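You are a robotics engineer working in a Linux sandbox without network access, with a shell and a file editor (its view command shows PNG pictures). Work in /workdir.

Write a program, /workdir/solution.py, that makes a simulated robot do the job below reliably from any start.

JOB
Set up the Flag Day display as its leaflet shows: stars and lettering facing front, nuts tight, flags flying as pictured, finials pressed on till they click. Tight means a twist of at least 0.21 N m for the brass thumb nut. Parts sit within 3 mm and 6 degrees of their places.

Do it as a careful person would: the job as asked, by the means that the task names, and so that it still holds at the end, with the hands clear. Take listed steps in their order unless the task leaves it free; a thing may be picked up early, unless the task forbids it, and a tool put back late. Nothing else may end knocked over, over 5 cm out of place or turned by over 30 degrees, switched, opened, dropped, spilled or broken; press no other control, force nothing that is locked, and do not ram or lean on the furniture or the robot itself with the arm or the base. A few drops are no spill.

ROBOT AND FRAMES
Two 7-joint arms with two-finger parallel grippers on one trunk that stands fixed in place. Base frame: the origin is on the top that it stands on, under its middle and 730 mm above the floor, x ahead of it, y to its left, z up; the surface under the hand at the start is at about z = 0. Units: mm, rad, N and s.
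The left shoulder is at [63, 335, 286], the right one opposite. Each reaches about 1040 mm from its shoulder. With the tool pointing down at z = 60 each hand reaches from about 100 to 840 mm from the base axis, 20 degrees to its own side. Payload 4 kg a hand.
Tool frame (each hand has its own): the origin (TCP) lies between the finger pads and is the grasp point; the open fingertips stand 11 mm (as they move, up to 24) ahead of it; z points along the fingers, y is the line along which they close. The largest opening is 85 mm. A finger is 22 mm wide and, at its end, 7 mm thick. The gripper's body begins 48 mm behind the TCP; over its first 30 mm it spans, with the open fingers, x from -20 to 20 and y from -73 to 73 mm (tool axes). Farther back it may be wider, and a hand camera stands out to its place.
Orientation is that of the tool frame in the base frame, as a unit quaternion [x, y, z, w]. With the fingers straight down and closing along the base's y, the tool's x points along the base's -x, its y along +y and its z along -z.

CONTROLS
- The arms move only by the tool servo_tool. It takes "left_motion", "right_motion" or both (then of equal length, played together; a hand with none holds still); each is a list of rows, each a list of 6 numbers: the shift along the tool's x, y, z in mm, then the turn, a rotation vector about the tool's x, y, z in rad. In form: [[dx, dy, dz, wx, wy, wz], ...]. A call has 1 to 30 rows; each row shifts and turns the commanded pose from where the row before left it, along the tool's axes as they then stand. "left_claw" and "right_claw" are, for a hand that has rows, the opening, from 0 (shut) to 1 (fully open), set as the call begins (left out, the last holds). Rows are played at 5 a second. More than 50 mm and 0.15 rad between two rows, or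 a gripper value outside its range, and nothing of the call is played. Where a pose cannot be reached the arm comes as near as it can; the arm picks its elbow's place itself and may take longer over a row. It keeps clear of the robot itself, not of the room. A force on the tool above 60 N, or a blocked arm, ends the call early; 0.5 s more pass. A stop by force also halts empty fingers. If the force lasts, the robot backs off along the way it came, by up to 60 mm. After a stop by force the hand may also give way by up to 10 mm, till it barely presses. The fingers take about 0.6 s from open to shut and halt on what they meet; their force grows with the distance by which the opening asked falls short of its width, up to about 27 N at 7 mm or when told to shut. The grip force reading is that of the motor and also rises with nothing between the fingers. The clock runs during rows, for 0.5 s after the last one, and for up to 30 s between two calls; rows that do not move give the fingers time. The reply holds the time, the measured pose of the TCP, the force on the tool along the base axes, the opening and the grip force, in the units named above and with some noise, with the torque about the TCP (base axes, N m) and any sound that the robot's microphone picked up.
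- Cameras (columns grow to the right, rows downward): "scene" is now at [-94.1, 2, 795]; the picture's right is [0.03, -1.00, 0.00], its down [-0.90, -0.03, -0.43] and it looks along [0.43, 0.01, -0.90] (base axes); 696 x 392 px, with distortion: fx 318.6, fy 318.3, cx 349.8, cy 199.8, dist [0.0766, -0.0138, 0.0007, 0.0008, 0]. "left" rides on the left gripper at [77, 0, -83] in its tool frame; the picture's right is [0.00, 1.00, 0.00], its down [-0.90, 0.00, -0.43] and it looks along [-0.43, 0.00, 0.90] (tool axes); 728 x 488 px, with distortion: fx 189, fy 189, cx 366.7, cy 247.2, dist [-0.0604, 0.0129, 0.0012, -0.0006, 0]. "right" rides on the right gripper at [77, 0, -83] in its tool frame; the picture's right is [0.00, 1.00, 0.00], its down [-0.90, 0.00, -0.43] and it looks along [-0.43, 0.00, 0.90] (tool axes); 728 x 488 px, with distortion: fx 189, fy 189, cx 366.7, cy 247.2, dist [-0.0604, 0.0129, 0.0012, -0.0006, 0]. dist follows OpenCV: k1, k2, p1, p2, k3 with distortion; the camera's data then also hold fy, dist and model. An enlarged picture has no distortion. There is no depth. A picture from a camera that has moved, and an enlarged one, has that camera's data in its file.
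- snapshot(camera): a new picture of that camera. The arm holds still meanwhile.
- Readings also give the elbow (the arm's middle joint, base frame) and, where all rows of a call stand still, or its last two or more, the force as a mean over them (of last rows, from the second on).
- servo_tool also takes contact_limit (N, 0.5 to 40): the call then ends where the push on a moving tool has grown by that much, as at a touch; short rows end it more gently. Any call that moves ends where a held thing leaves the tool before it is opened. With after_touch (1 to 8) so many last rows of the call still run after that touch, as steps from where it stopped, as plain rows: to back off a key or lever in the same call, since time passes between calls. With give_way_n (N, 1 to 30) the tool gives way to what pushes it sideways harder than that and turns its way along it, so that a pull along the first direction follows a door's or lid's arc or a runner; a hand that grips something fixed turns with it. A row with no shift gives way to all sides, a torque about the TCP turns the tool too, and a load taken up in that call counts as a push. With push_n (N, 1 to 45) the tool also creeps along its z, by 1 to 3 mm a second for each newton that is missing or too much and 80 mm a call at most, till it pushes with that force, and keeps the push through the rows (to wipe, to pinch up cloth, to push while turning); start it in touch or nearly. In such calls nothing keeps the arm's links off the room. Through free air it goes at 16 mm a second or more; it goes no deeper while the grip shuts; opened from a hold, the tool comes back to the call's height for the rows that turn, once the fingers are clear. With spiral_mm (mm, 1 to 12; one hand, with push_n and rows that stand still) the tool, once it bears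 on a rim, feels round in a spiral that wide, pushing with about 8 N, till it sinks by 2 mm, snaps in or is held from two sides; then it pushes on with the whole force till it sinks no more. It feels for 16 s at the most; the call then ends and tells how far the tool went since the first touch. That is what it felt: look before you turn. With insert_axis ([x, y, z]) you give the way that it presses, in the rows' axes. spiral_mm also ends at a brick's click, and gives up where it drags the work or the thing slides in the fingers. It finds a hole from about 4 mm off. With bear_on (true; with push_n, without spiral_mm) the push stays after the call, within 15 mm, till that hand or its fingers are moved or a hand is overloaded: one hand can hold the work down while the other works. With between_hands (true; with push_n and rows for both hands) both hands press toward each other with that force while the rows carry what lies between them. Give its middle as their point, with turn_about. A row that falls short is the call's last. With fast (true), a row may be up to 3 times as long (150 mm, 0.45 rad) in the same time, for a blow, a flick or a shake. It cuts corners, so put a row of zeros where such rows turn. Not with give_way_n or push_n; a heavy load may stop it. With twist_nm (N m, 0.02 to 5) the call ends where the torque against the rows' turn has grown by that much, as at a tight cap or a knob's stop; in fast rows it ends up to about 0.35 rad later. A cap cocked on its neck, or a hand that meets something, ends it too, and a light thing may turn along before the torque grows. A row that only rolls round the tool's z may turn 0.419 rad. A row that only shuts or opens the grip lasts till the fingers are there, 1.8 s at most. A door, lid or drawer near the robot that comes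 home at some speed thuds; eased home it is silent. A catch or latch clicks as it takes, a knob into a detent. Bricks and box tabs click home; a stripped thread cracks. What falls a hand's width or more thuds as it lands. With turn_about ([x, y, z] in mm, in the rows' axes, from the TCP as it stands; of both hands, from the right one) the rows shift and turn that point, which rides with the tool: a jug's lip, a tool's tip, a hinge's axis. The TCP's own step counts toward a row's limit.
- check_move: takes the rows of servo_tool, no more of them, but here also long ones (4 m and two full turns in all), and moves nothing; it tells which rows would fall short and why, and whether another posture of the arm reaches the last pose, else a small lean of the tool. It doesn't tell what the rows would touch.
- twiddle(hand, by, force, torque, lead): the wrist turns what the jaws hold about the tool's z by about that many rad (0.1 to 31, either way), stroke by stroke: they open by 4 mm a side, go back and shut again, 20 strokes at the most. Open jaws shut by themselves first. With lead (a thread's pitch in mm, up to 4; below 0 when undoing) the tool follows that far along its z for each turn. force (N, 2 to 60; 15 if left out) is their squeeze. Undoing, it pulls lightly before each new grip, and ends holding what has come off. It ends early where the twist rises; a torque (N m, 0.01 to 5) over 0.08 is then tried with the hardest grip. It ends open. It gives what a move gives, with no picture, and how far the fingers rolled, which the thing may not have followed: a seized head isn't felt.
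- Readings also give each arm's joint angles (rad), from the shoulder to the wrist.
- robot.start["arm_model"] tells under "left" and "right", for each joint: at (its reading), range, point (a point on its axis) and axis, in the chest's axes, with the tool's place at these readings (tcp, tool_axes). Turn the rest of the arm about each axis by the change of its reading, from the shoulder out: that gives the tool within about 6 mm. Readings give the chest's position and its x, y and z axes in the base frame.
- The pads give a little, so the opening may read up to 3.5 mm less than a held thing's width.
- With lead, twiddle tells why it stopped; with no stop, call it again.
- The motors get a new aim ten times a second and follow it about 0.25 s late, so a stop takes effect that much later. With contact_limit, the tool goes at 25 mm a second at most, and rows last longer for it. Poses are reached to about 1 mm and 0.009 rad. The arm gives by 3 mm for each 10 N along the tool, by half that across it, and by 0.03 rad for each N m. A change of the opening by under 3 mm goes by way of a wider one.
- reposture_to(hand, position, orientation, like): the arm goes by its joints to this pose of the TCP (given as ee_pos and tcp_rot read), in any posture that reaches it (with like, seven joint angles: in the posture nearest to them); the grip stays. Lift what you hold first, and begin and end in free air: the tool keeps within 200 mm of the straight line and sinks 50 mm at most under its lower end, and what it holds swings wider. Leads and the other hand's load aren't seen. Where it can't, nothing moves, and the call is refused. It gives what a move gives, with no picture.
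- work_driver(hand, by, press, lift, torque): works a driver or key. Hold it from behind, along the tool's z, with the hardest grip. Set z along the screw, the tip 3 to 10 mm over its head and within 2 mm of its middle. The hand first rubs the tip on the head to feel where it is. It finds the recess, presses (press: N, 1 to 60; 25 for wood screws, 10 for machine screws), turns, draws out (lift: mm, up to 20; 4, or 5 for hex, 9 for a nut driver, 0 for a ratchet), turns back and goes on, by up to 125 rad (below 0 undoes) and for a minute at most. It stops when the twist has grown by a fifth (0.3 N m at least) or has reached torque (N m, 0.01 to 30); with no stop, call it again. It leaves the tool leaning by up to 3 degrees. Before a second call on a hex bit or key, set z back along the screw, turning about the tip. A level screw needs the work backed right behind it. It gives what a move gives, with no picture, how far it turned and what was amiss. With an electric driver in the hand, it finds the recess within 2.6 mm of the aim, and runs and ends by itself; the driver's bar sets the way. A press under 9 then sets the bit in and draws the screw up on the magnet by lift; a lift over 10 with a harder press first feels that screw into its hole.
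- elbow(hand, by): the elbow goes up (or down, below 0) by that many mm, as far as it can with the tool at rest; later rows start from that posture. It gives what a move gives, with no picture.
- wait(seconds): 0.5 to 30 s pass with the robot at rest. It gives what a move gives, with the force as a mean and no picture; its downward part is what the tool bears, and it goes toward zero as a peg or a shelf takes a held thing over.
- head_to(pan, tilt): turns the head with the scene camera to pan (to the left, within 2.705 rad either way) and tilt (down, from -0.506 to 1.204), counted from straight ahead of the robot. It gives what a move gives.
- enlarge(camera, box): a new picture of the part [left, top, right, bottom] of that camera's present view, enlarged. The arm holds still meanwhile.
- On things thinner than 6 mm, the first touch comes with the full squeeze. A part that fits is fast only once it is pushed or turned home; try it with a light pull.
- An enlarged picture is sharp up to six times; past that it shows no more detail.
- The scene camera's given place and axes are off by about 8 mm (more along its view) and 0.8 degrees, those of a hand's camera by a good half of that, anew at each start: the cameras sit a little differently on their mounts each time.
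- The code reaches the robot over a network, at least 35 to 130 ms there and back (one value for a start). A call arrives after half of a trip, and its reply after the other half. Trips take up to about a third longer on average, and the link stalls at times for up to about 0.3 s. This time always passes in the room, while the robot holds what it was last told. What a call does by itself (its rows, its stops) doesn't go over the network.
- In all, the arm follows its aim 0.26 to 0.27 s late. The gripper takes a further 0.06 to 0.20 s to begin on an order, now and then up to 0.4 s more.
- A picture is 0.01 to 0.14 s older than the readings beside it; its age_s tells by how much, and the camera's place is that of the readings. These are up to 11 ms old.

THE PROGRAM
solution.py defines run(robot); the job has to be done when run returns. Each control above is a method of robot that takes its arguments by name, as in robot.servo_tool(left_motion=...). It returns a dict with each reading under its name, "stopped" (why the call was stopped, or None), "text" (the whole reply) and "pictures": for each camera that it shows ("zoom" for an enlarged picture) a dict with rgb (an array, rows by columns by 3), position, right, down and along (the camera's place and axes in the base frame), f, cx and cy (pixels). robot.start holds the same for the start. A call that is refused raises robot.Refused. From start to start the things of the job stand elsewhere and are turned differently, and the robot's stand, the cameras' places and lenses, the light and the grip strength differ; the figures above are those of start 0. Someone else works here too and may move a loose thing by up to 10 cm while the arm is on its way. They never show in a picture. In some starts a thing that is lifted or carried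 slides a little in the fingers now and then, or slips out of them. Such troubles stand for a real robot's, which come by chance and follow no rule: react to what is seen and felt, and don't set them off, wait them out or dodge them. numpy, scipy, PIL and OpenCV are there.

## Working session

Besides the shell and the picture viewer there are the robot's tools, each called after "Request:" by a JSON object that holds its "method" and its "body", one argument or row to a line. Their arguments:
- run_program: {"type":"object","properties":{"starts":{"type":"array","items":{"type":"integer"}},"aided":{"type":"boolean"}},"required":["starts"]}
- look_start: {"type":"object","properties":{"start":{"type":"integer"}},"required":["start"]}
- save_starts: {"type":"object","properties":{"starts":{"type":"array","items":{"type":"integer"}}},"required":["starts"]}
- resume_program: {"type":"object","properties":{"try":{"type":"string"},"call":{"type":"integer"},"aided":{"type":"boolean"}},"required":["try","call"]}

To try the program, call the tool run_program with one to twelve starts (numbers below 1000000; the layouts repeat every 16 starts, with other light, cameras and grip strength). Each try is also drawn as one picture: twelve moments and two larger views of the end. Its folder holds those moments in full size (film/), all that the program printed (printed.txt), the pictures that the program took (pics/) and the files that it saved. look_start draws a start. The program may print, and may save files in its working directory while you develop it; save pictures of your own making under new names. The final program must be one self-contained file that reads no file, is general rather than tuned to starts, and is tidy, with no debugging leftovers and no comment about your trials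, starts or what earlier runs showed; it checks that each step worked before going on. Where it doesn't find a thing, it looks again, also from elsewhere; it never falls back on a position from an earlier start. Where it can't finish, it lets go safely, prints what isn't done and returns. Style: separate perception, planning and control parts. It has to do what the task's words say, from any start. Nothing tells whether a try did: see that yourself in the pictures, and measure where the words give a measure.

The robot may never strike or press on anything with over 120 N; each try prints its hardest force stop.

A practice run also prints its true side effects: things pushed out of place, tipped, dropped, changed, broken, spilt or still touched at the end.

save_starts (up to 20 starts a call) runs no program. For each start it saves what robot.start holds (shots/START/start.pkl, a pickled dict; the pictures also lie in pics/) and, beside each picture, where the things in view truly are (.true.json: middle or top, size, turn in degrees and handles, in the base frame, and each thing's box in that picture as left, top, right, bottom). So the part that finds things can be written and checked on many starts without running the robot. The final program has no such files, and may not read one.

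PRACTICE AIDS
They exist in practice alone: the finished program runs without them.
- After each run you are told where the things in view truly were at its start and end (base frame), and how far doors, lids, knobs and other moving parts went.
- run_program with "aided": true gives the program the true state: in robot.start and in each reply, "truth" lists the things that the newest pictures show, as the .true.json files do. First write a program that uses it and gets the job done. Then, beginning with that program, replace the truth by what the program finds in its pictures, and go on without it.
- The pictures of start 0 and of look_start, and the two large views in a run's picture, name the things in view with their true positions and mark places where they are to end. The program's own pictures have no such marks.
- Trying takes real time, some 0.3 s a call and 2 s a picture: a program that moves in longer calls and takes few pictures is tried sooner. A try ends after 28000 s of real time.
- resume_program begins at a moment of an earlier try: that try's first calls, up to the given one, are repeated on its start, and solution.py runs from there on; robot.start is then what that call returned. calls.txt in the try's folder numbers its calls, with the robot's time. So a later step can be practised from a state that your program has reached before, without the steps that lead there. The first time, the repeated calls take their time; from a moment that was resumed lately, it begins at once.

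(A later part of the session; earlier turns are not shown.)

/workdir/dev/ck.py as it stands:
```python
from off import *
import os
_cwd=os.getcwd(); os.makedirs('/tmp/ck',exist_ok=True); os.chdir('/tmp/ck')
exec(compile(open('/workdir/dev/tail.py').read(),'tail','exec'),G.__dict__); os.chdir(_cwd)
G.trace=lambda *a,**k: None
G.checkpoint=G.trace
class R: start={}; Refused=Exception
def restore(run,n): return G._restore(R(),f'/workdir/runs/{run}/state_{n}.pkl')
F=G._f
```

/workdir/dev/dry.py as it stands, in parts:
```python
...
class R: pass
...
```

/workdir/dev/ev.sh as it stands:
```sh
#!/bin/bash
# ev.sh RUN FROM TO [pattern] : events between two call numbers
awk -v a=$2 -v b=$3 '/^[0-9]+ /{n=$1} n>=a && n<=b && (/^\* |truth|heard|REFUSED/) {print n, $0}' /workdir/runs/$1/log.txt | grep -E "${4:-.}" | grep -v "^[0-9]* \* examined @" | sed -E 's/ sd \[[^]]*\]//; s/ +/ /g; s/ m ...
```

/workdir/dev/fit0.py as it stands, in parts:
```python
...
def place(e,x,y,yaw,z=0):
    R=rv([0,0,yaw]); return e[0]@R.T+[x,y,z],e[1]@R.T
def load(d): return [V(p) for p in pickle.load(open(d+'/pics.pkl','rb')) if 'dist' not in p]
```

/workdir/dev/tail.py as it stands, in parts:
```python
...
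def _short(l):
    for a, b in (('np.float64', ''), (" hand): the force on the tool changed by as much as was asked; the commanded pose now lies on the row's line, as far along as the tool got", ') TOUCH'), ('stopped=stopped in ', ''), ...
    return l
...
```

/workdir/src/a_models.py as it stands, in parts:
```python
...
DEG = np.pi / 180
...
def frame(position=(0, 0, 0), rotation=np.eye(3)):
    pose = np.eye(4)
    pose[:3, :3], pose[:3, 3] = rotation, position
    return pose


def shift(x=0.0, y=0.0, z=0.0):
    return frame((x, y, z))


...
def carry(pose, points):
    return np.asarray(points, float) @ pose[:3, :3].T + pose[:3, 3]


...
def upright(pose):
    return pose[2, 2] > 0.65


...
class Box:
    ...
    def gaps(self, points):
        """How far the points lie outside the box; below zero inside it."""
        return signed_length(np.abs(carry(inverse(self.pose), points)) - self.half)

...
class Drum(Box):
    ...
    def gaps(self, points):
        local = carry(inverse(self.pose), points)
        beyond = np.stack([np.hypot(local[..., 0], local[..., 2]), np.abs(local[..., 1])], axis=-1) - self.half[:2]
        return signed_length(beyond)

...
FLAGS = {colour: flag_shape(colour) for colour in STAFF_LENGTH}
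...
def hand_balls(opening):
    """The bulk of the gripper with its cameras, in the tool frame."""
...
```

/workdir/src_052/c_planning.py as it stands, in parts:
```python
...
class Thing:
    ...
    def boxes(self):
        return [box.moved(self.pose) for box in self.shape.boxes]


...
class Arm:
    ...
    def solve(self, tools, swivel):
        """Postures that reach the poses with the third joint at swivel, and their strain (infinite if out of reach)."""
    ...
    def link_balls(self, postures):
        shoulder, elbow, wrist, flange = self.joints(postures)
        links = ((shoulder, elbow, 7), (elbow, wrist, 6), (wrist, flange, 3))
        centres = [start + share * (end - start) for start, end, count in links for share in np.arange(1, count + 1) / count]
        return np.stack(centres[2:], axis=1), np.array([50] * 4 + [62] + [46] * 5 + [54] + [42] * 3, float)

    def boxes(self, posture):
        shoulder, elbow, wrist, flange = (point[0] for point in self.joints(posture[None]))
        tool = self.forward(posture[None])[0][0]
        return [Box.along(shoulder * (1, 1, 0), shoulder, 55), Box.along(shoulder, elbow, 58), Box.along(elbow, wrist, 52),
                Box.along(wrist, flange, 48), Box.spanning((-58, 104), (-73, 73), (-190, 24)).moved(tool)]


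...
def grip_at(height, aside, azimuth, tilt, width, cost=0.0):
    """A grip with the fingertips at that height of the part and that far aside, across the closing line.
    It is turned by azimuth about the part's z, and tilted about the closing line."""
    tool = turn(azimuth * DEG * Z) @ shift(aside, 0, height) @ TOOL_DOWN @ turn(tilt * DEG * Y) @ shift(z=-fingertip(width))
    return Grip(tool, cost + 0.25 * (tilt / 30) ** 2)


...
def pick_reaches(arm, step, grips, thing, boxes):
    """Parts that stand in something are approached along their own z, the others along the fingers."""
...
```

```bash
cd /workdir/dev; for s in 101 102 103 104; do echo == $s; W=150 ./ev.sh 054_start$s 150 900 '\* (TEST|SETBACK|setback|plan |examined .*flag|STOPPED|not put|pick .*flag|MISP|staff)|REFUSED' | grep -v "sup 0.00/.* n 0 v.*@o" | awk '{k=$0; sub(/^[0-9]+ /,"",k); k=substr(k,1,32); if (c[k]++<1 || $3=="TEST" || $3=="pick" || $3=="plan"|| $3=="staff") print}' | sed 's/ v \[.*//' | tail -n +$([ $s = 101 ] && echo 22 || echo 1) | head -42; done
```

```text
== 101
417 * pick left red flag <260.1 -282.7 10.0 | 0.00 2.00 -91.0> fit[sup 0.89/0.87 n 110
424 * staff <-1.34 3.26 -0.30 | 2.48 0.99 -0.52> fit[sup 1.00/1.00 n 91
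434 * plan right red flag right 0.74 <-0.00 20.8 64.4 | -180.0 89.0 90.0> <325.0 170.0 4.00 | 90.0 0.00 -90.0>
439 * pick right red flag <325.9 -280.2 45.4 | 99.6 15.1 -2.83> fit[sup 0.92/0.67 n 153
440 * SETBACK the fingers met something on their way to the part for the right red flag
455 * examined red flag <324.6 -280.5 46.1 | 100.1 14.8 -1.31> fit[sup 0.89/0.73 n 161
455 * plan right red flag right 0.74 <-0.00 20.8 64.4 | -180.0 89.0 90.0> <325.0 170.0 4.00 | 90.0 0.00 -90.0>
458 * pick right red flag <324.6 -280.5 46.1 | 100.1 14.8 -1.31> fit[sup 0.94/0.91 n 157
474 * examined red flag <324.5 -280.8 45.9 | 100.1 14.7 -0.93> fit[sup 0.88/0.67 n 162
474 * plan right red flag right 0.74 <-0.00 20.8 64.4 | -180.0 89.0 90.0> <325.0 170.0 4.00 | 90.0 0.00 -90.0>
477 * pick right red flag <324.5 -280.8 45.9 | 100.1 14.7 -0.93> fit[sup 0.94/0.90 n 157
493 * examined red flag <323.8 -281.6 45.8 | 100.4 13.9 0.09> fit[sup 0.90/0.76 n 167
493 * plan right red flag right 0.74 <-0.00 20.8 64.4 | -180.0 89.0 90.0> <325.0 170.0 4.00 | 90.0 0.00 -90.0>
496 * pick right red flag <323.8 -281.6 45.8 | 100.4 13.9 0.09> fit[sup 0.95/0.94 n 158
510 * examined red flag <323.1 -282.1 46.0 | 100.4 15.7 1.23> fit[sup 0.91/0.85 n 221
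510 * plan right red flag right 0.74 <-0.00 20.8 64.4 | -180.0 89.0 90.0> <325.0 170.0 4.00 | 90.0 0.00 -90.0>
513 * pick right red flag <323.1 -282.1 46.0 | 100.4 15.7 1.23> fit[sup 0.95/0.93 n 159
527 * examined red flag <322.5 -282.1 45.6 | 100.4 15.9 2.10> fit[sup 0.90/0.88 n 220
527 * plan right red flag right 0.74 <-0.00 20.8 64.4 | -180.0 89.0 90.0> <325.0 170.0 4.00 | 90.0 0.00 -90.0>
531 * pick right red flag <322.5 -282.1 45.6 | 100.4 15.9 2.10> fit[sup 0.93/0.75 n 155
545 * examined red flag <322.0 -283.0 45.7 | 100.5 15.5 2.60> fit[sup 0.90/0.86 n 223
== 102
157 * examined white flag <348.7 -94.5 4.28 | -90.0 1.45 -144.7> fit[sup 0.83/0.53 n 202
157 * SETBACK the part for the white flag cannot be got at
171 * examined white flag <348.6 -94.3 4.26 | -89.9 0.97 -144.6> fit[sup 0.83/0.58 n 199
185 * examined white flag <348.5 -94.4 4.32 | -90.0 0.95 -144.6> fit[sup 0.85/0.50 n 204
212 * examined white flag <348.2 -93.9 4.54 | -89.9 1.46 -144.5> fit[sup 0.83/0.57 n 184
233 * STOPPED the part for the white flag cannot be got at
233 * plan right blue flag left 0.24 <0.00 0.00 176.3 | 180.0 0.00 90.0> <256.2 8.36 61.3 | 0.81 21.9 -84.8>
237 * pick right blue flag <245.9 -206.3 10.0 | 0.00 2.00 -77.5> fit[sup 0.90/0.78 n 85
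240 * TEST DROP 16.5 68.4 -4.08 -0.15
246 * setback while seating: the right blue flag slipped out of the fingers
246 * SETBACK the right blue flag slipped out of the fingers
260 * examined blue flag <289.1 -218.1 44.1 | -104.2 1.87 -117.2> fit[sup 0.94/0.67 n 215
260 * plan left blue flag left 0.23 <-4.65 0.00 164.9 | 180.0 11.0 180.0> <254.9 33.8 61.3 | -0.81 21.9 90.8>
265 * pick left blue flag <300.5 -194.2 10.0 | 0.00 2.00 -77.5> fit[sup 0.90/0.83 n 120
272 * staff <-0.02 0.31 -0.00 | -0.00 0.15 0.03> fit[sup 0.78/0.56 n 153
282 * plan right blue flag right 3.39 <-0.70 -20.7 162.4 | 180.0 89.0 -91.9> <256.2 8.36 61.3 | 0.81 21.9 -84.8>
288 * pick right blue flag <289.1 -218.1 44.1 | -104.2 1.87 -117.2> fit[sup 0.99/0.99 n 171
295 * staff <-0.38 0.38 -0.01 | -0.07 0.14 0.00> fit[sup 0.99/0.99 n 173
301 REFUSED reposture_to right from [1.14, 0.33, 0.0, 1.42, -0.0, 1.39, -2.71] to [2.68, -0.04, 0.6, 2.08, 1.36, 1.97, 0.66] at [237.2, -72.2, 557.8] 
302 * SETBACK the right arm did not get across: stopped (right hand): the held thing left the tool; the commanded pose is now the measured one
320 * examined blue flag <459.1 -118.6 3.59 | 83.0 9.04 -152.0> fit[sup 0.95/0.90 n 262
320 * plan right blue flag right 0.43 <-3.39 21.1 92.9 | -180.0 55.0 99.1> <256.2 8.36 61.3 | 0.81 21.9 -84.8>
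325 * pick right blue flag <459.1 -118.6 3.59 | 83.0 9.04 -152.0> fit[sup 0.88/0.67 n 151
332 * staff <-0.35 -1.17 0.11 | -0.73 0.23 -0.45> fit[sup 0.93/0.88 n 100
344 * plan right red flag left 1.15 <-11.3 -6.56 162.9 | 180.0 -22.0 30.0> <241.8 -3.29 54.2 | 0.00 44.0 -87.0>
351 * pick right red flag <191.2 -218.5 10.0 | 0.00 2.00 -77.5> fit[sup 0.95/0.93 n 39
354 * TEST DROP 7.31 67.3 15.8 -0.01
360 * SETBACK the right red flag slipped out of the fingers
388 * plan right red flag left 1.19 <-11.3 -6.56 162.9 | 180.0 22.0 -150.0> <241.8 -3.29 54.2 | 0.00 44.0 -87.0>
392 * pick right red flag <136.5 -230.6 10.0 | 0.00 2.00 -77.5> fit[sup 0.97/0.95 n 133
395 * SETBACK the left arm fell short of its goal
396 * not put back: the left arm fell short of its goal
398 * STOPPED the left arm fell short of its goal
== 103
159 * examined white flag <437.6 -537.2 39.6 | 89.9 20.5 -33.3> fit[sup 0.93/0.00 n 221
159 * SETBACK the part for the white flag cannot be got at
170 * examined white flag <439.1 -534.6 39.9 | 89.7 24.5 -33.2> fit[sup 0.89/0.60 n 187
190 * examined white flag <435.8 -539.9 40.0 | 89.8 26.0 -33.2> fit[sup 0.95/0.95 n 197
210 * examined white flag <438.9 -534.9 40.0 | 89.7 25.5 -33.2> fit[sup 0.88/0.00 n 188
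234 * examined white flag <439.0 -535.0 39.9 | 89.8 23.5 -33.2> fit[sup 0.89/0.00 n 191
254 * examined white flag <435.7 -540.0 39.9 | 89.8 24.5 -33.2> fit[sup 0.94/0.92 n 198
267 * examined white flag <436.0 -539.6 39.7 | 89.4 26.5 -33.2> fit[sup 0.97/0.94 n 203
278 * examined white flag <439.2 -534.6 39.7 | 89.7 25.5 -33.2> fit[sup 0.87/0.20 n 185
278 * STOPPED the part for the white flag cannot be got at
278 * plan right blue flag right 0.14 <-0.00 0.00 165.3 | 180.0 0.00 180.0> <353.1 -383.6 61.3 | 0.81 21.9 -97.5>
281 * pick right blue flag <374.1 -603.8 10.0 | 0.00 2.00 -81.5> fit[sup 0.92/0.90 n 110
284 * TEST DROP 16.1 50.0 -4.63 -0.06
290 * setback while seating: the right blue flag slipped out of the fingers
290 * SETBACK the right blue flag slipped out of the fingers
305 * examined blue flag <361.4 -612.5 44.7 | 104.4 2.20 -2.91> fit[sup 0.80/0.00 n 118
305 * plan right blue flag right 0.17 <-4.65 0.00 164.9 | 180.0 11.0 180.0> <353.1 -383.6 61.3 | 0.81 21.9 -97.5>
310 * pick right blue flag <318.7 -612.1 10.0 | 0.00 2.00 -81.5> fit[sup 0.95/0.90 n 127
317 * staff <0.47 -0.01 0.01 | -0.04 -0.15 -0.00> fit[sup 0.91/0.81 n 174
327 * SETBACK the part for the left blue flag cannot be got at
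340 * examined blue flag <361.5 -613.0 45.0 | 104.4 2.87 -2.89> fit[sup 0.80/0.00 n 121
361 * examined blue flag <363.2 -614.8 46.5 | 105.3 4.53 -3.40> fit[sup 0.90/0.84 n 155
394 * examined blue flag <363.6 -614.6 46.5 | 105.5 4.72 -3.40> fit[sup 0.91/0.83 n 192
407 * examined blue flag <362.9 -614.6 46.0 | 105.0 3.83 -3.32> fit[sup 0.91/0.83 n 118
421 * examined blue flag <361.4 -613.6 44.7 | 104.3 2.94 -2.79> fit[sup 0.81/0.20 n 123
461 * examined blue flag <363.6 -615.0 46.5 | 105.3 3.62 -3.70> fit[sup 0.90/0.82 n 141
461 * STOPPED the part for the left blue flag cannot be made ready
461 * plan right red flag right 0.33 <-0.00 -4.65 162.6 | -180.0 11.0 -90.0> <336.5 -391.8 54.2 | -0.00 44.0 -99.7>
465 * pick right red flag <207.9 -628.6 10.0 | 0.00 2.00 -81.5> fit[sup 0.93/0.44 n 96
468 * TEST DROP 16.0 58.8 9.42 -0.03
474 * SETBACK the right red flag slipped out of the fingers
490 * examined red flag <148.9 -590.2 3.90 | 90.2 2.06 -7.94> fit[sup 0.89/0.79 n 218
490 * plan left red flag right 0.19 <-4.65 0.00 149.9 | 180.0 11.0 180.0> <344.4 -345.2 54.2 | -0.00 44.0 80.2>
494 * pick left red flag <263.3 -620.4 10.0 | 0.00 2.00 -81.5> fit[sup 0.96/0.95 n 126
501 * staff <1.68 0.07 0.03 | -0.05 -0.98 0.03> fit[sup 0.94/0.90 n 157
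511 * STOPPED the part for the right red flag cannot be made ready
== 104
153 * plan right blue flag left 0.33 <-0.00 -4.65 177.6 | 180.0 -11.0 90.0> <348.9 -57.0 61.3 | 0.81 21.9 -89.5>
156 * pick right blue flag <347.1 -241.5 10.0 | 0.00 2.00 -74.5> fit[sup 0.98/0.96 n 64
159 * TEST DROP 27.9 57.5 17.0 0.13
165 * setback while seating: the right blue flag slipped out of the fingers
165 * SETBACK the right blue flag slipped out of the fingers
179 * examined blue flag <406.8 -267.8 2.23 | 89.4 -2.44 -63.8> fit[sup 0.71/0.29 n 164
179 * plan left blue flag left 0.20 <-0.00 -0.00 176.3 | -180.0 0.00 -90.0> <349.7 -31.6 61.3 | -0.81 21.9 86.1>
183 * pick left blue flag <290.6 -256.2 10.0 | 0.00 2.00 -71.5> fit[sup 0.86/0.80 n 87
187 REFUSED reposture_to left from [1.2, 0.94, -0.04, 0.53, 0.04, 1.71, 1.61] to [0.5, 0.15, 0.0, 0.9, -0.36, 1.89, -0.58] at [352.1, 52.9, 570.5] it 
191 * staff <-0.45 2.77 0.03 | 0.61 0.11 -0.00> fit[sup 1.00/1.00 n 146
201 * plan right blue flag left 1.86 <0.89 20.7 79.4 | 180.0 89.0 87.5> <217.5 180.0 4.00 | 90.0 0.00 90.0>
205 * pick right blue flag <406.8 -267.8 2.23 | 89.4 -2.44 -63.8> fit[sup 0.88/0.75 n 149
213 * staff <0.51 7.12 -0.10 | 5.26 -0.33 -0.02> fit[sup 0.93/0.67 n 68
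217 * staff <0.11 1.10 -0.00 | 0.70 -0.11 1.73> fit[sup 0.94/0.67 n 66
227 * examined blue flag <218.0 178.8 4.11 | 90.0 0.50 90.2> fit[sup 0.92/0.83 n 235
227 * plan right blue flag left 0.57 <-0.19 21.4 92.9 | 180.0 55.0 90.5> <343.3 -244.8 10.0 | 0.00 2.00 63.5>
232 * pick right blue flag <218.0 178.8 4.11 | 90.0 0.50 90.2> fit[sup 0.93/0.85 n 156
239 * staff <0.01 0.62 -0.06 | 0.40 0.09 0.01> fit[sup 1.00/1.00 n 104
244 * staff <0.39 0.69 -0.06 | 0.39 -0.23 0.23> fit[sup 1.00/1.00 n 105
255 * staff <0.79 2.07 -0.18 | 1.35 -0.55 0.67> fit[sup 1.00/1.00 n 105
270 * SETBACK the right blue flag does not go in
272 * staff <-0.42 4.14 -0.31 | 2.76 0.28 -0.48> fit[sup 1.00/1.00 n 103
277 * staff <0.22 0.43 -0.03 | 0.18 -0.13 0.24> fit[sup 1.00/1.00 n 101
288 * staff <-0.51 1.45 -0.12 | 0.84 0.31 -0.48> fit[sup 1.00/1.00 n 101
303 * not put back: the right blue flag does not go in
304 * STOPPED there is no room to set the right blue flag down
304 * plan left red flag left 0.31 <-0.00 -4.65 162.6 | 180.0 -11.0 90.0> <335.0 -20.2 54.2 | -0.00 44.0 88.2>
308 * pick left red flag <237.5 -273.9 10.0 | 0.00 2.00 -71.5> fit[sup 0.99/0.97 n 68
316 * staff <0.67 1.50 0.03 | 0.63 -0.18 -0.06> fit[sup 0.98/0.95 n 92
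326 * plan right red flag right 0.66 <0.00 9.12 162.9 | 180.0 22.0 90.0> <333.6 -67.5 54.2 | 0.00 44.0 -91.7>
331 * pick right red flag <184.4 -291.7 10.0 | 0.00 2.00 -71.5> fit[sup 0.98/0.97 n 127
334 * TEST DROP 26.0 20.6 -3.47 0.10
340 * SETBACK the right red flag slipped out of the fingers
353 * examined red flag <330.0 -462.1 4.53 | -90.0 0.49 97.9> fit[sup 0.95/0.93 n 198
353 * SETBACK the part for the right red flag cannot be got at
415 * examined red flag <329.8 -462.3 4.58 | -90.0 0.49 97.9> fit[sup 0.97/0.96 n 201
486 * examined red flag <427.5 -86.8 62.9 | -116.3 65.7 164.3> fit[sup 0.17/0.00 n 50
611 * examined red flag <330.2 -462.0 5.15 | -90.1 0.49 97.9> fit[sup 0.97/0.95 n 202
628 * examined red flag <425.8 -104.6 54.9 | 104.5 -63.8 -0.08> fit[sup 0.12/0.00 n 37
634 * examined red flag <330.1 -462.1 4.80 | -90.0 0.49 97.9> fit[sup 0.97/0.94 n 197
634 * STOPPED the part for the right red flag cannot be got at
```

```bash
cd /workdir/dev; W=120 ./ev.sh 054_start104 239 270 '\* (enter|rack)' | head -14; W=120 ./ev.sh 054_start104 0 400 '\* (rack|edge)'; grep -n "^30[0-4] " ../runs/054_start104/log.txt | cut -c1-220; grep -A8 "^392 " ../runs/054_start102/log.txt | cut -c1-260 | tail -7; grep -c . ../runs/054_start10*/log.txt; grep -n "def find_rack" -A42 ../src/b_perception.py
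```

```text
241 * enter [0.0, 0.0] <-0.44 0.14 26.6 | -0.28 -0.07 0.23>
242 * enter [0.62, -0.27] <0.41 0.08 26.8 | -0.34 -0.04 0.05>
246 * enter [0.0, 0.0] <-0.30 0.21 26.4 | 0.07 0.14 -0.19>
247 * enter [0.55, -0.31] <0.50 0.05 26.5 | 0.05 0.20 -0.09>
248 * enter [-0.08, -0.99] <-0.35 -0.48 26.6 | 0.05 0.20 -0.09>
249 * enter [0.36, 0.73] <0.35 0.99 26.9 | 0.05 0.20 -0.09>
250 * enter [0.72, -1.27] <-0.17 -0.99 26.5 | 0.15 0.22 -0.10>
251 * enter [-0.75, 0.33] <-1.55 0.81 26.4 | -0.25 0.39 -0.10>
252 * enter [1.33, -0.9] <2.08 -0.77 26.4 | -0.04 -0.09 -0.10>
253 * enter [1.2, -0.88] <0.96 -0.32 26.5 | -0.04 -0.09 -0.10>
257 * enter [0.0, 0.0] <0.16 0.36 26.4 | -0.15 -0.20 0.02>
258 * enter [-0.28, -0.58] <0.20 -0.33 26.3 | -0.05 -0.17 0.01>
259 * enter [-1.01, -0.21] <-0.74 -0.75 26.3 | -0.15 -0.20 0.02>
260 * enter [-1.03, 0.38] <-1.05 -0.13 26.4 | -0.15 -0.20 0.02>
38 * rack <402.0 -229.9 0.00 | 0.00 0.00 -74.5> [0, 1, 2, 3, 4]
38 * edge -524.9 -392.9
122 * rack <402.0 -229.9 0.00 | 0.00 0.00 -74.5> [1, 2, 3, 4]
122 * edge -526.9 -392.9
172 * rack <398.0 -223.9 0.00 | 0.00 0.00 -71.5> [2, 3, 4]
172 * edge -527.4 -399.4
347 * rack <398.0 -223.9 0.00 | 0.00 0.00 -71.5> []
347 * edge -523.4 -399.4
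357 * rack <398.0 -223.9 0.00 | 0.00 0.00 -71.5> []
357 * edge -523.4 -399.4
394 * rack <398.0 -223.9 0.00 | 0.00 0.00 -71.5> []
394 * edge -525.4 -399.4
498:300 servo {lim: 3.0} 13r[4.57 -0.41 4.14] l t699 p[326.8 -231.2 126.6] F[-0.2 0.0 1.3] w7.5 g31  row 7 (left) TOUCH
500:301 servo {lim: 3.0} 14r[6.03 -1.79 1.02] l t701 p[323.6 -231.5 126.8] F[0.3 -0.4 -0.6] w7.5 g31  row 10 (left) TOUCH
502:302 servo {lim: 3.0} 13r[5.43 2.0 2.39] l t703 p[324.1 -230.0 126.5] F[-0.1 -0.2 0.7] w7.5 g31  row 8 (left) TOUCH
504:303 servo {lim: 3.0} 14r[4.47 -2.77 3.6] l t706 p[323.7 -232.7 126.6] F[-0.3 0.1 0.4] w7.5 g31  row 10 (left) TOUCH
507:304 servo {lim: 10.0} 10r[-39.3 -1.75 -21.86] l t708 p[323.7 -232.6 172.4] F[-0.8 0.0 -0.2] w7.5 g31 
393 servo {lim: 6.0} 13r[19.74 -6.72 51.33] l t1211 p[125.4 -229.3 175.8] F[-0.4 -0.9 -0.5] w21.7 g0 
394 servo {claw: 0.0} 3r0 l t1213 p[125.4 -229.3 175.7] F[0.4 -0.3 0.1] w8.3 g30 
395 servo  6r[-14.98 0.0 -37.09] l t1214 p[124.9 -231.1 199.5] F[-0.3 -0.1 0.4] w8.3 g30  left hand out of reach approached as far as the arm can=row 4 (row 4: the arm would meet the other arm; short by 7.0 mm and 0.0 rad)
* SETBACK the left arm fell short of its goal
396 servo  2r[-7.96 -1.23 -20.65] l t1215 p[125.0 -231.1 199.5] F[-0.2 -1.0 0.1] w8.3 g30  left hand out of reach approached as far as the arm can=row 1 (row 1: the arm would meet the other arm; short by 22.0 mm and 0.0 rad)
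* not put back: the left arm fell short of its goal
397 servo {lim: 10.0} 10r[-15.55 2.09 -42.18] l t1216 p[125.0 -231.1 199.4] F[0.0 0.9 0.2] w8.3 g30  left hand out of reach approached as far as the arm can=row 1 (row 1: the arm would meet the other arm; short by 4.0 mm and 0.0 rad)
../runs/054_start101/log.txt:851
../runs/054_start102/log.txt:634
../runs/054_start103/log.txt:810
../runs/054_start104/log.txt:986
566:def find_rack(views, xs, ys):
567-    """The pose of the rack, found by the staffs that stand in it."""
568-    maps = {colour: staff_votes(views, colour, xs, ys) for colour in STAFF_LENGTH}
569-    cells = np.stack(np.meshgrid(np.arange(len(ys)), np.arange(len(xs))), axis=-1)
570-    best, rack = -1.0, None
571-    for yaw in np.arange(-150, -30, 0.5) * DEG:
572-        offsets = [carry(turn(yaw * Z), (0, -k * RACK_PITCH, 0))[1::-1] / (xs[1] - xs[0]) for k in range(len(RACK_ORDER))]
573-        total = sum(np.maximum(sample(maps[colour], cells + offset), 0) for colour, offset in zip(RACK_ORDER, offsets))
574-        i, j = np.unravel_index(total.argmax(), total.shape)
575-        if total[i, j] > best:
576-            best, rack = total[i, j], on_table(xs[i], ys[j], yaw)
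577-    return rack
578-
579-
580-def filled_slots(views, rack):
581-    """The numbers of the rack's slots in which a flag stands."""
582-    spots, near = carry(rack, np.outer(np.arange(len(RACK_ORDER)), -RACK_PITCH * Y)), np.arange(-3.0, 3.1)
583-    return [k for k, (x, y, _) in enumerate(spots) if staff_votes(views, RACK_ORDER[k], x + near, y + near).max() > 0.3]
584-
585-
586-def fit_staff(shape, view, guess, pivot, lean):
587-    """A staff that stands in a hole, by its top. It may have swayed about that height, and leans by lean besides."""
588-    length, sways = STAFF_LENGTH[shape.colour], disc(10, 0.3)
589-    poses = swung(guess, guess @ shift(z=pivot), sways / (length - pivot))
590-    start = poses[(edge_scores(shape, view, guess, poses) - 0.0015 * (sways ** 2).sum(axis=1)).argmax()]
591-    return fit_pose(shape, [view], start, start @ shift(z=length), (0.6, 0.6, 0, lean, lean, 0), 0)
592-
593-
594-def fit_mounted_staff(shape, view, guess):
595-    """A staff that should be home in its socket, where it can lean a little."""
596-    axes = guess @ shift(z=SOCKET_DEPTH / 2)
597-    fit = fit_pose(shape, [view], guess, axes, (0.4, 0.4, 3, 0.02, 0.02, 0), 6)
598-    return fit if abs(fit.values[2]) > 2 + 2.5 * fit.spread[2] else fit_pose(shape, [view], guess, axes, (0.4, 0.4, 0, 0.02, 0.02, 0), 6)
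599-
600-
601-def fit_crowned_staff(shape, view, guess):
602-    """A mounted staff by the finial on it, which tells better how it leans. Returns the fits of both."""
603-    seat = finial_seat(shape.colour)
604-    finial = fit_pose(FINIAL, [view], guess @ seat, guess @ shift(z=SOCKET_DEPTH / 2), (0.3, 0.3, 0, 0.02, 0.02, 0), 7)
605-    axes = finial.pose @ shift(z=FINIAL_HEIGHT / 2)
606-    return fit_pose(shape, [view], finial.pose @ inverse(seat), axes, (0.1, 0.1, 0, 0.005, 0.005, 0), 2), finial
607-
608-
```

```bash
cd /workdir/dev; cat > t85.py <<'E'
from ck import *
def eul(*a): return frame(a[:3],Rotation.from_euler('xyz',a[3:],degrees=True).as_matrix())
def ck_before(run,n): return max(int(f.split('_')[-1][:-4]) for f in glob.glob(f'/workdir/runs/{run}/state_*.pkl') if int(f.split('_')[-1][:-4])<=n and not pickle.load(open(f,'rb'))[1])
CASES=[('054_start101',260,'blue',eul(347.76,-265.87,64.84,112.05,2.43,-34.46)),('054_start102',150,'white',eul(348.56,-94.33,4.33,-90.04,1.45,-144.69)),
('054_start103',158,'white',eul(435.8,-539.9,40.0,89.8,26.0,-33.2)),('054_start103',326,'blue',eul(363.6,-614.6,46.5,105.5,4.72,-3.40)),
('054_start103',511,'red',eul(148.9,-590.2,3.90,90.2,2.06,-7.94)),('054_start104',352,'red',eul(330.0,-462.1,4.53,-90.0,0.49,97.9)),('054_start104',200,'blue',eul(406.8,-267.8,2.23,89.4,-2.44,-63.8)),
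('050_start143',535,'red',eul(370.43,-341.95,0.95,69.18,23.16,-112.38))]
def case(k):
    run,n,c,pose=CASES[k]; job=restore(run,ck_before(run,n)); shape=FLAGS[c]; room=job.place.room
    room.loose=[t for t in room.loose if not (t.shape is shape and not upright(t.pose))]
    th=Thing(shape,pose,50); room.loose.append(th)
    return job,room,th,[s for st in job.stages for s in st if s.thing is None and s.shape is shape]
if __name__=='__main__':
  for k in range(len(CASES)):
    job,room,th,steps=case(k); shape=th.shape; pose=th.pose
    down=np.arctan2(-pose[2,1],-pose[2,0])/DEG
    opts=list(product(range(8,int(shape.height)-75,12),(-30,0,30),(-35,-50,-65,-89,-115,-130,-145,60,75,89,105,120)))+list(product([shape.height-6],(-30,0,30),(-50,-65,-89,60,75,89)))
    grips=[grip_at(h,-np.sign(t)*(3.7-9*abs(np.cos(t*DEG))),down+a+180*(t>0),t,8).tool for h,a,t in opts]
    print(k,CASES[k][:3],'limit',round(room.right_limit))
    for arm,other in zip(job.arms,reversed(job.arms)):
        c=np.array([r.cost for r in pick_reaches(arm,steps[0],grips,th,room.boxes(without=th)+other.boxes(other.parked))])
        print('  ',arm.side,np.isfinite(c).sum(),'of',len(c),[(opts[i],round(c[i],1)) for i in np.argsort(c)[:6] if np.isfinite(c[i])])
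E
timeout 500 python3 t85.py 2>&1 | sed 's/np.float64//g' | tail -40
```

```text
0 ('054_start101', 260, 'blue') limit -525
   left 6 of 270 [((8, -30, -145), (0.1)), ((8, 0, 120), (0.1)), ((20, -30, -145), (0.1)), ((8, 30, -115), (0.4)), ((8, 0, -115), (1.2)), ((20, 0, -130), (1.5))]
   right 12 of 270 [((8, -30, -145), (0.0)), ((8, -30, -130), (0.0)), ((20, -30, -145), (0.0)), ((8, -30, -115), (0.0)), ((8, -30, 120), (0.1)), ((8, 0, 120), (0.1))]
1 ('054_start102', 150, 'white') limit -430
   left 22 of 342 [((20, 0, 75), (0.1)), ((8, 0, 75), (0.1)), ((8, 0, 89), (0.1)), ((20, 0, 89), (0.1)), ((32, 0, 89), (0.1)), ((8, 0, 105), (0.2))]
   right 24 of 342 [((8, 0, 60), (0.1)), ((8, 0, 75), (0.1)), ((20, 0, 75), (0.1)), ((8, 0, 105), (0.1)), ((20, 0, 105), (0.1)), ((32, 0, 105), (0.1))]
2 ('054_start103', 158, 'white') limit -825
   left 0 of 342 []
   right 47 of 342 [((8, 0, -130), (0.0)), ((20, 0, -130), (0.0)), ((8, 0, -115), (0.0)), ((20, 0, -115), (0.0)), ((8, 0, -89), (0.0)), ((8, -30, 105), (0.1))]
3 ('054_start103', 326, 'blue') limit -825
   left 0 of 270 []
   right 34 of 270 [((44, -30, -145), (0.0)), ((56, -30, -145), (0.0)), ((8, 0, -145), (0.0)), ((68, -30, -145), (0.0)), ((44, -30, -130), (0.1)), ((56, -30, -130), (0.1))]
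4 ('054_start103', 511, 'red') limit -825
   left 0 of 234 []
   right 21 of 234 [((44, 0, 75), (0.3)), ((68, 0, 89), (0.3)), ((56, 0, 75), (0.4)), ((68, 0, -89), (0.4)), ((32, 0, 75), (0.4)), ((56, 0, 89), (0.5))]
5 ('054_start104', 352, 'red') limit -525
   left 0 of 234 []
   right 14 of 234 [((8, 0, -130), (0.2)), ((20, 0, -130), (0.4)), ((32, 0, -130), (0.5)), ((8, 0, -115), (0.6)), ((8, 0, 120), (0.6)), ((44, 0, -130), (0.7))]
6 ('054_start104', 200, 'blue') limit -525
   left 1 of 270 [((44, 0, -89), (2.2))]
   right 1 of 270 [((44, 0, -89), (2.3))]
7 ('050_start143', 535, 'red') limit -473
   left 15 of 234 [((44, 0, -65), (0.0)), ((32, 0, -65), (0.0)), ((20, 0, -65), (0.1)), ((56, 0, -65), (0.2)), ((8, 0, -65), (0.2)), ((8, 0, -50), (0.2))]
   right 40 of 234 [((32, 0, -89), (0.0)), ((44, 0, -89), (0.0)), ((56, 0, -89), (0.0)), ((20, 0, -89), (0.0)), ((68, 0, -89), (0.0)), ((68, 0, -115), (0.1))]
```

```bash
cd /workdir/dev; cat ../src/d_control.py | sed -n 1,230p; cat dry.py; grep -l "meet the other arm" ../runs/0[345]*/log.txt; cat > t86.py <<'E'
from t85 import *
job=restore('054_start102',ck_before('054_start102',388)); L,R=job.arms
part=eul(136.5,-230.6,10.0,0,2,-77.5); g=eul(-11.3,-6.56,162.9,180,22,-150)
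for up in (0,20,30,40,55):
    tool=shift(z=up)@part@g; b=hand_balls(8); c=carry(tool,b[:,:3])
    q,s=L.solve(tool[None],0.0); lc,lr=L.link_balls(q)
    print(up,tool[:3,3].round(),[round((x.gaps(c)-b[:,3]).min()) for x in R.boxes(R.parked)],[round((x.gaps(lc[0])-lr).min()) for x in R.boxes(R.parked)],q.round(2))
E
python3 t86.py; grep -E "^39[01] " ../runs/054_start102/log.txt | cut -c1-250
```

```text
# ======================================================================================
# Control
# ======================================================================================

STILL = [0.0] * 6


class Link:
    """Calls the robot and keeps its newest readings."""

    def __init__(self, robot):
        self.robot, self.readings = robot, dict(robot.start)
        self.clicks = 0

    def call(self, control, **arguments):
        try:
            reply = getattr(self.robot, control)(**arguments)
        except self.robot.Refused as refusal:
            raise Refusal(f"{control} was refused: {refusal}") from refusal
        self.readings.update(reply)
        self.clicks += any(sound in str(reply.get("heard")) for sound in ("snap", "click"))
        return reply


def stated_pose(picture):
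    return from_axes(picture["position"], (picture["right"], picture["down"], picture["along"]))


class Camera:
    def __init__(self, link, name):
        self.link, self.name = link, name
        self.first = link.readings["pictures"][name]
        self.wood = None

    def take(self, pose, points):
        """A picture, enlarged so that it just holds the points if any are given; pose is where the camera is."""
        if points is None:
            return self.link.call("snapshot", camera=self.name)["pictures"][self.name]
        local = carry(inverse(pose), points)
        rays = np.c_[np.clip(local[:, :2] / np.maximum(local[:, 2:], 1.0), -2, 2), np.ones(len(local))]
        lens = np.array([[self.first["f"], 0, self.first["cx"]], [0, self.first["fy"], self.first["cy"]], [0, 0, 1]])
        pixels = cv2.projectPoints(rays, np.zeros(3), np.zeros(3), lens, np.asarray(self.first["dist"], float))[0][:, 0]
        size = np.array(self.first["rgb"].shape[1::-1])
        low, high = np.clip(pixels.min(axis=0), 0, size), np.clip(pixels.max(axis=0), 0, size)
        span = size * np.clip(((high - low) / size).max(), 1 / 6, 1)
        corner = np.clip((low + high - span) / 2, 0, size - span)
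        return self.link.call("enlarge", camera=self.name, box=[int(n) for n in (*corner, *(corner + span))])["pictures"]["zoom"]

    def view(self, picture, pose):
        view = View(picture, pose)
        if self.wood is None:
            self.wood = wood_colour(view)
        view.wood = self.wood
        return view


class Head:
    def __init__(self, link):
        self.link, self.camera = link, Camera(link, "scene")

    def look(self, pan):
        self.link.call("head_to", pan=float(pan), tilt=1.05)
        picture = self.camera.take(None, None)
        return self.camera.view(picture, stated_pose(picture))


def rows_through(poses):
    """Rows of servo_tool that lead from the first pose through the others."""
    steps = [inverse(a) @ b for a, b in zip(poses, poses[1:])]
    return [[float(value) for value in (*step[:3, 3], *rotation_vector(step))] for step in steps]


def rows_between(start, goal, pace):
    """Rows for the straight way between two poses, at most pace mm each."""
    count = int(np.ceil(max(distance(start, goal) / pace, angle_between(start, goal) / 0.12, 1e-3)))
    return rows_through([blend(start, goal, share) for share in np.linspace(0, 1, count + 1)])


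def rolling_rows(angle, sink=0.0, pace=0.41):
    """Rows that roll the tool about its z while it goes along it."""
    count = max(1, int(np.ceil(abs(angle) / pace)))
    return [[0.0, 0.0, float(sink / count), 0.0, 0.0, float(angle / count)]] * count


class Hand:
    """One arm with its gripper and its camera."""

    def __init__(self, link, side):
        self.link, self.side, self.camera = link, side, Camera(link, side)
        self.arm = Arm(side, link.readings["arm_model"][side], from_axes(link.readings["chest position"], link.readings["chest axes"]))
        self.stated_mount = inverse(self.arm.forward(self.posture[None])[0][0]) @ stated_pose(self.camera.first)
        self.mount, self.calibrated = self.stated_mount, False
        self.aim = self.tool                        # the commanded pose, which rows are counted from
        self.load, self.in_hand = None, None        # the shape that is held, and its pose in the tool frame

    def reading(self, name):
        return np.array(self.link.readings[f"{self.side}_{name}"], float)

    @property
    def tool(self):
        return frame(self.reading("ee_pos"), Rotation.from_quat(self.reading("tcp_rot")).as_matrix())

    @property
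    def posture(self):
        return self.reading("joint angles")

    @property
    def opening(self):
        return float(self.reading("gripper_width"))

    @property
    def held(self):
        return self.tool @ self.in_hand

    @property
    def pads(self):
        return carry(self.tool, (fingertip(self.opening) - 8) * Z)

    def bulk(self):
        return carried_bulk(self.load, self.in_hand, self.opening) if self.load else hand_balls(self.opening)

    def load_boxes(self):
        return [box.moved(self.held) for box in self.load.boxes] if self.load else []

    def rightmost(self):
        """The least y of the arm and its hand."""
        centres, radii = self.arm.link_balls(self.posture[None])
        bulk = self.bulk()
        return min((centres[0, :, 1] - radii).min(), (carry(self.tool, bulk[:, :3])[:, 1] - bulk[:, 3]).min())

    def look(self, points=None, screens=()):
        """A view of the points. The picture's axes tell the tool's turn more finely than its reading does."""
        picture = self.camera.take(self.tool @ self.mount, points)
        tool = frame(self.reading("ee_pos"), (stated_pose(picture) @ inverse(self.stated_mount))[:3, :3])
        view = self.camera.view(picture, tool @ self.mount)
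        view.tool, view.screens = tool, [box.moved(tool) for box in hand_boxes(self.opening)] + list(screens)
        return view

    def sees(self, points, across):
        """Whether the camera has the points in a near and free view that is not edge-on to the plane with that normal."""
        camera = self.tool @ self.mount
        local = carry(inverse(camera), points)
        inside = (np.abs(local[:, :2]) < local[:, 2:] * (1.3, 0.9)).all() and local[:, 2].max() < 380
        hidden = any(box.moved(self.tool).hides(camera[:3, 3], points).any() for box in hand_boxes(self.opening))
        return inside and not hidden and abs(unit(camera[:3, 3] - points.mean(axis=0)) @ across) > 0.4

    def play(self, rows, opening=None, **options):
        """Plays rows and keeps track of the commanded pose. Returns the reply."""
        if opening is not None:
            options[f"{self.side}_claw"] = float(np.clip(opening / FULL_OPENING, 0, 1))
        reply = self.link.call("servo_tool", **{f"{self.side}_motion": rows}, **options)
        backwards = -unit(np.array(rows[0][:3]))        # a stop also undoes the pressing that went before the call
        line = [self.aim @ frame(length * backwards) for length in np.linspace(8, 0, 81)]
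        for row in rows:
            line += [line[-1] @ nudge(np.multiply(row, share)) for share in np.linspace(0.1, 1, 10)]
        if "push_n" in options or "give_way_n" in options or "twist_nm" in options and reply["stopped"]:
            self.aim = self.tool
        elif reply["stopped"]:
            self.aim = min(line, key=lambda pose: distance(pose, self.tool) + 100 * angle_between(pose, self.tool))
        else:
            self.aim = line[-1]
        if reply["stopped"] and not options.keys() & {"contact_limit", "push_n", "twist_nm"}:
            raise Setback(f"the {self.side} arm was stopped: {reply['stopped']}")
        return reply

    def follow(self, poses, pace=30.0):
        """Goes straight from one of the poses to the next."""
        rows = [row for start, goal in zip([self.aim, *poses], poses) for row in rows_between(start, goal, pace)] + [STILL]
        for first in range(0, len(rows), 30):
            self.play(rows[first:first + 30])
        if distance(self.tool, poses[-1]) > 12 or angle_between(self.tool, poses[-1]) > 0.15:
            self.aim = self.tool
            raise Setback(f"the {self.side} arm fell short of its goal")

    def glide(self, goal, pace=30.0):
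        self.follow([goal], pace)

    def feel_towards(self, goal, force, pace=5.0, **options):
        """Goes straight towards the pose till it is there or meets that force. Returns the reply."""
        rows = rows_between(self.aim, goal, max(pace, distance(self.aim, goal) / 28))
        return self.play(rows + [STILL], contact_limit=force, **options)

    def press_towards(self, goal, force):
        """Creeps towards the pose till that force is met. Returns whether something held the tool back."""
        return bool(self.feel_towards(goal, force, 0.8)["stopped"]) or distance(self.tool, self.aim) > 2.5

    def move_by(self, way, pace=12.0):
        self.glide(frame(way) @ self.aim, pace)

    def swing(self, posture, splits=3):
        """Goes by the joints to the posture; where that is refused, in shorter pieces, and by rows at last.
        Rows leave the elbow to the arm, so they are kept to a short piece."""
        tool = self.arm.forward(posture[None])[0][0]
        try:
            reply = self.link.call("reposture_to", hand=self.side, position=tool[:3, 3].tolist(), like=posture.tolist(),
                                   orientation=Rotation.from_matrix(tool[:3, :3]).as_quat().tolist())
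        except Refusal:
            if not splits:
                return self.follow(self.arm.forward(np.linspace(self.posture, posture, 4)[1:])[0], 40.0)
            self.swing((self.posture + posture) / 2, splits - 1)
            return self.swing(posture, splits - 1)
        self.aim = tool
        if reply["stopped"] or distance(self.tool, tool) > 12:
            self.aim = self.tool
            raise Setback(f"the {self.side} arm did not get across: {reply['stopped']}")

    def travel(self, goal, posture, boxes):
        """Takes the tool, with what it holds, around the boxes to the pose."""
        if np.abs(posture - self.posture).max() < 0.12 and distance(self.tool, goal) < 25:
            return self.glide(goal)
        route = plan_route(self.arm, self.tool, self.posture, goal, posture, self.bulk(), boxes)
        out = self.arm.forward(route[:1])[0][0]
        if distance(self.tool, out) > 5:
            self.glide(out)
        for stop in route[1:]:
            self.swing(stop)
        if distance(self.aim, goal) > 2:
            self.glide(goal)

    def set_fingers(self, opening):
        if abs(opening - self.opening) > 1.5:
            self.play([STILL] * 2, opening)

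    def squeeze(self):
        self.play([STILL] * 3, 0.0)

    def holds(self, width):
        return width - 4.5 < self.opening < width + 2.5
from t9 import *
import sys
class R: pass
def world(k):
    s=pickle.load(open(f'/workdir/shots/{k}/start.pkl','rb')); r=R(); r.start=s; r.Refused=Exception
    job=Job(r); P=job.place; room=P.room; th=truth(k)
    room.foot=[t for t in th if t.shape is FOOT][0]; room.loose=[t for t in th if t.shape is not FOOT]; job.foot.thing=room.foot
    v=P.head.camera.view(s['pictures']['scene'],stated_pose(s['pictures']['scene']))
    ls=find_leaflets(v); fp=room.foot.pose[:3,3]
    if not any(abs(l[1,3]-fp[1])<200 for l in ls): ls.append(on_table(fp[0]+200,fp[1]+50,-90*DEG))
    room.leaflets=[Thing(LEAFLET,l) for l in ls]
    w=room.known(FLAGS['white'])[0]; rack=w.pose@shift(z=-RACK_FLOOR); room.stands[RACK]=rack
    room.right_limit=min(room.right_limit,fp[1]-(480 if k==3 else 452))
    room.stands[HOLDER]=room.known(PLAQUE)[0].pose@shift(z=-HOLDER_FLOOR)
    return job
def dry(k):
    job=world(k); P=job.place; room=P.room; arms=[h.arm for h in P.hands.values()]; side='right'; cal={'right'}; out=[]; t0=time.time()
    for steps in job.stages:
        while todo:=[s for s in steps if s.thing is None]:
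            tolls={s:0 if s==side else .25 if s in cal else .5 for s in ('left','right')}
            plan=plan_stage(arms,tolls,todo,room.known(todo[0].shape)[:len(todo)],room)
            if plan is None: out.append('FAIL[%s %s]'%([s.name for s in todo],[t.pose[:2,3] for t in room.known(todo[0].shape)])); print(k,' '.join(out),flush=True); return job
            side=plan.arm.side; cal.add(side); room.loose.remove(plan.thing); st=plan.step
            other=[a for a in arms if a is not plan.arm][0]; boxes=room.boxes()+other.boxes(other.parked)
            reach=seat_reaches(plan.arm,st,[plan.grip.tool],boxes)[0]; start=frame(plan.thing.way_out())@plan.pick.part@plan.grip.tool
            q=plan.arm.solve(start[None],plan.pick.posture[2])[0][0]
            try: n=len(plan_route(plan.arm,start,q,reach.hover,reach.posture,carried_bulk(st.shape,inverse(plan.grip.tool),st.width),boxes))
            except Setback: n=99
            tilt=np.arccos(-plan.grip.tool[2,2])/DEG
            az=round(heading(inverse(plan.grip.tool))/DEG) if st.shape in FLAGS.values() else None
            out.append(('' if az is None else '[%d]'%az)+'%s%s:%.1f%s%s'%(''.join(w[0] for w in st.name.split() if w not in('of','the')),'@L' if side=='left' else '',plan.cost,'/%d'%tilt if tilt>20 else '',{2:'',3:'v',99:'NOROUTE'}[n]))
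            st.thing=Thing(st.shape,sagged(reach.part,15) if st.shape in FLAGS.values() else reach.part); room.mounted.append(st.thing)
    print(k,' '.join(out),'%.0fs'%(time.time()-t0),flush=True)
if __name__=='__main__':
    for k in map(int,sys.argv[1:]): dry(k)
../runs/054_start102/log.txt
0 [ 129. -227.  173.] [25, 21, 314, 574, 561] [55, 52, 183, 398, 376] [[1.58 0.56 0.   1.62 0.37 0.75 2.14]]
20 [ 129. -227.  193.] [25, 21, 297, 554, 541] [56, 52, 172, 389, 368] [[1.58 0.53 0.   1.59 0.35 0.8  2.17]]
30 [ 129. -227.  203.] [25, 22, 288, 544, 531] [58, 52, 167, 383, 363] [[1.58 0.52 0.   1.58 0.35 0.83 2.18]]
40 [ 129. -227.  213.] [25, 22, 280, 534, 521] [62, 52, 163, 377, 357] [[1.58 0.51 0.   1.56 0.34 0.85 2.2 ]]
55 [ 129. -227.  228.] [25, 22, 268, 519, 506] [68, 53, 156, 362, 346] [[1.58 0.49 0.   1.53 0.33 0.89 2.21]]
390 repos  l t1206 p[129.1 -201.5 241.7] F[0.8 0.3 -0.5] w21.7 g0 dq0.01 
391 servo  3r[-14.04 -18.39 19.14] l t1207 p[129.1 -226.9 228.2] F[-0.9 0.0 0.5] w21.7 g0 
```

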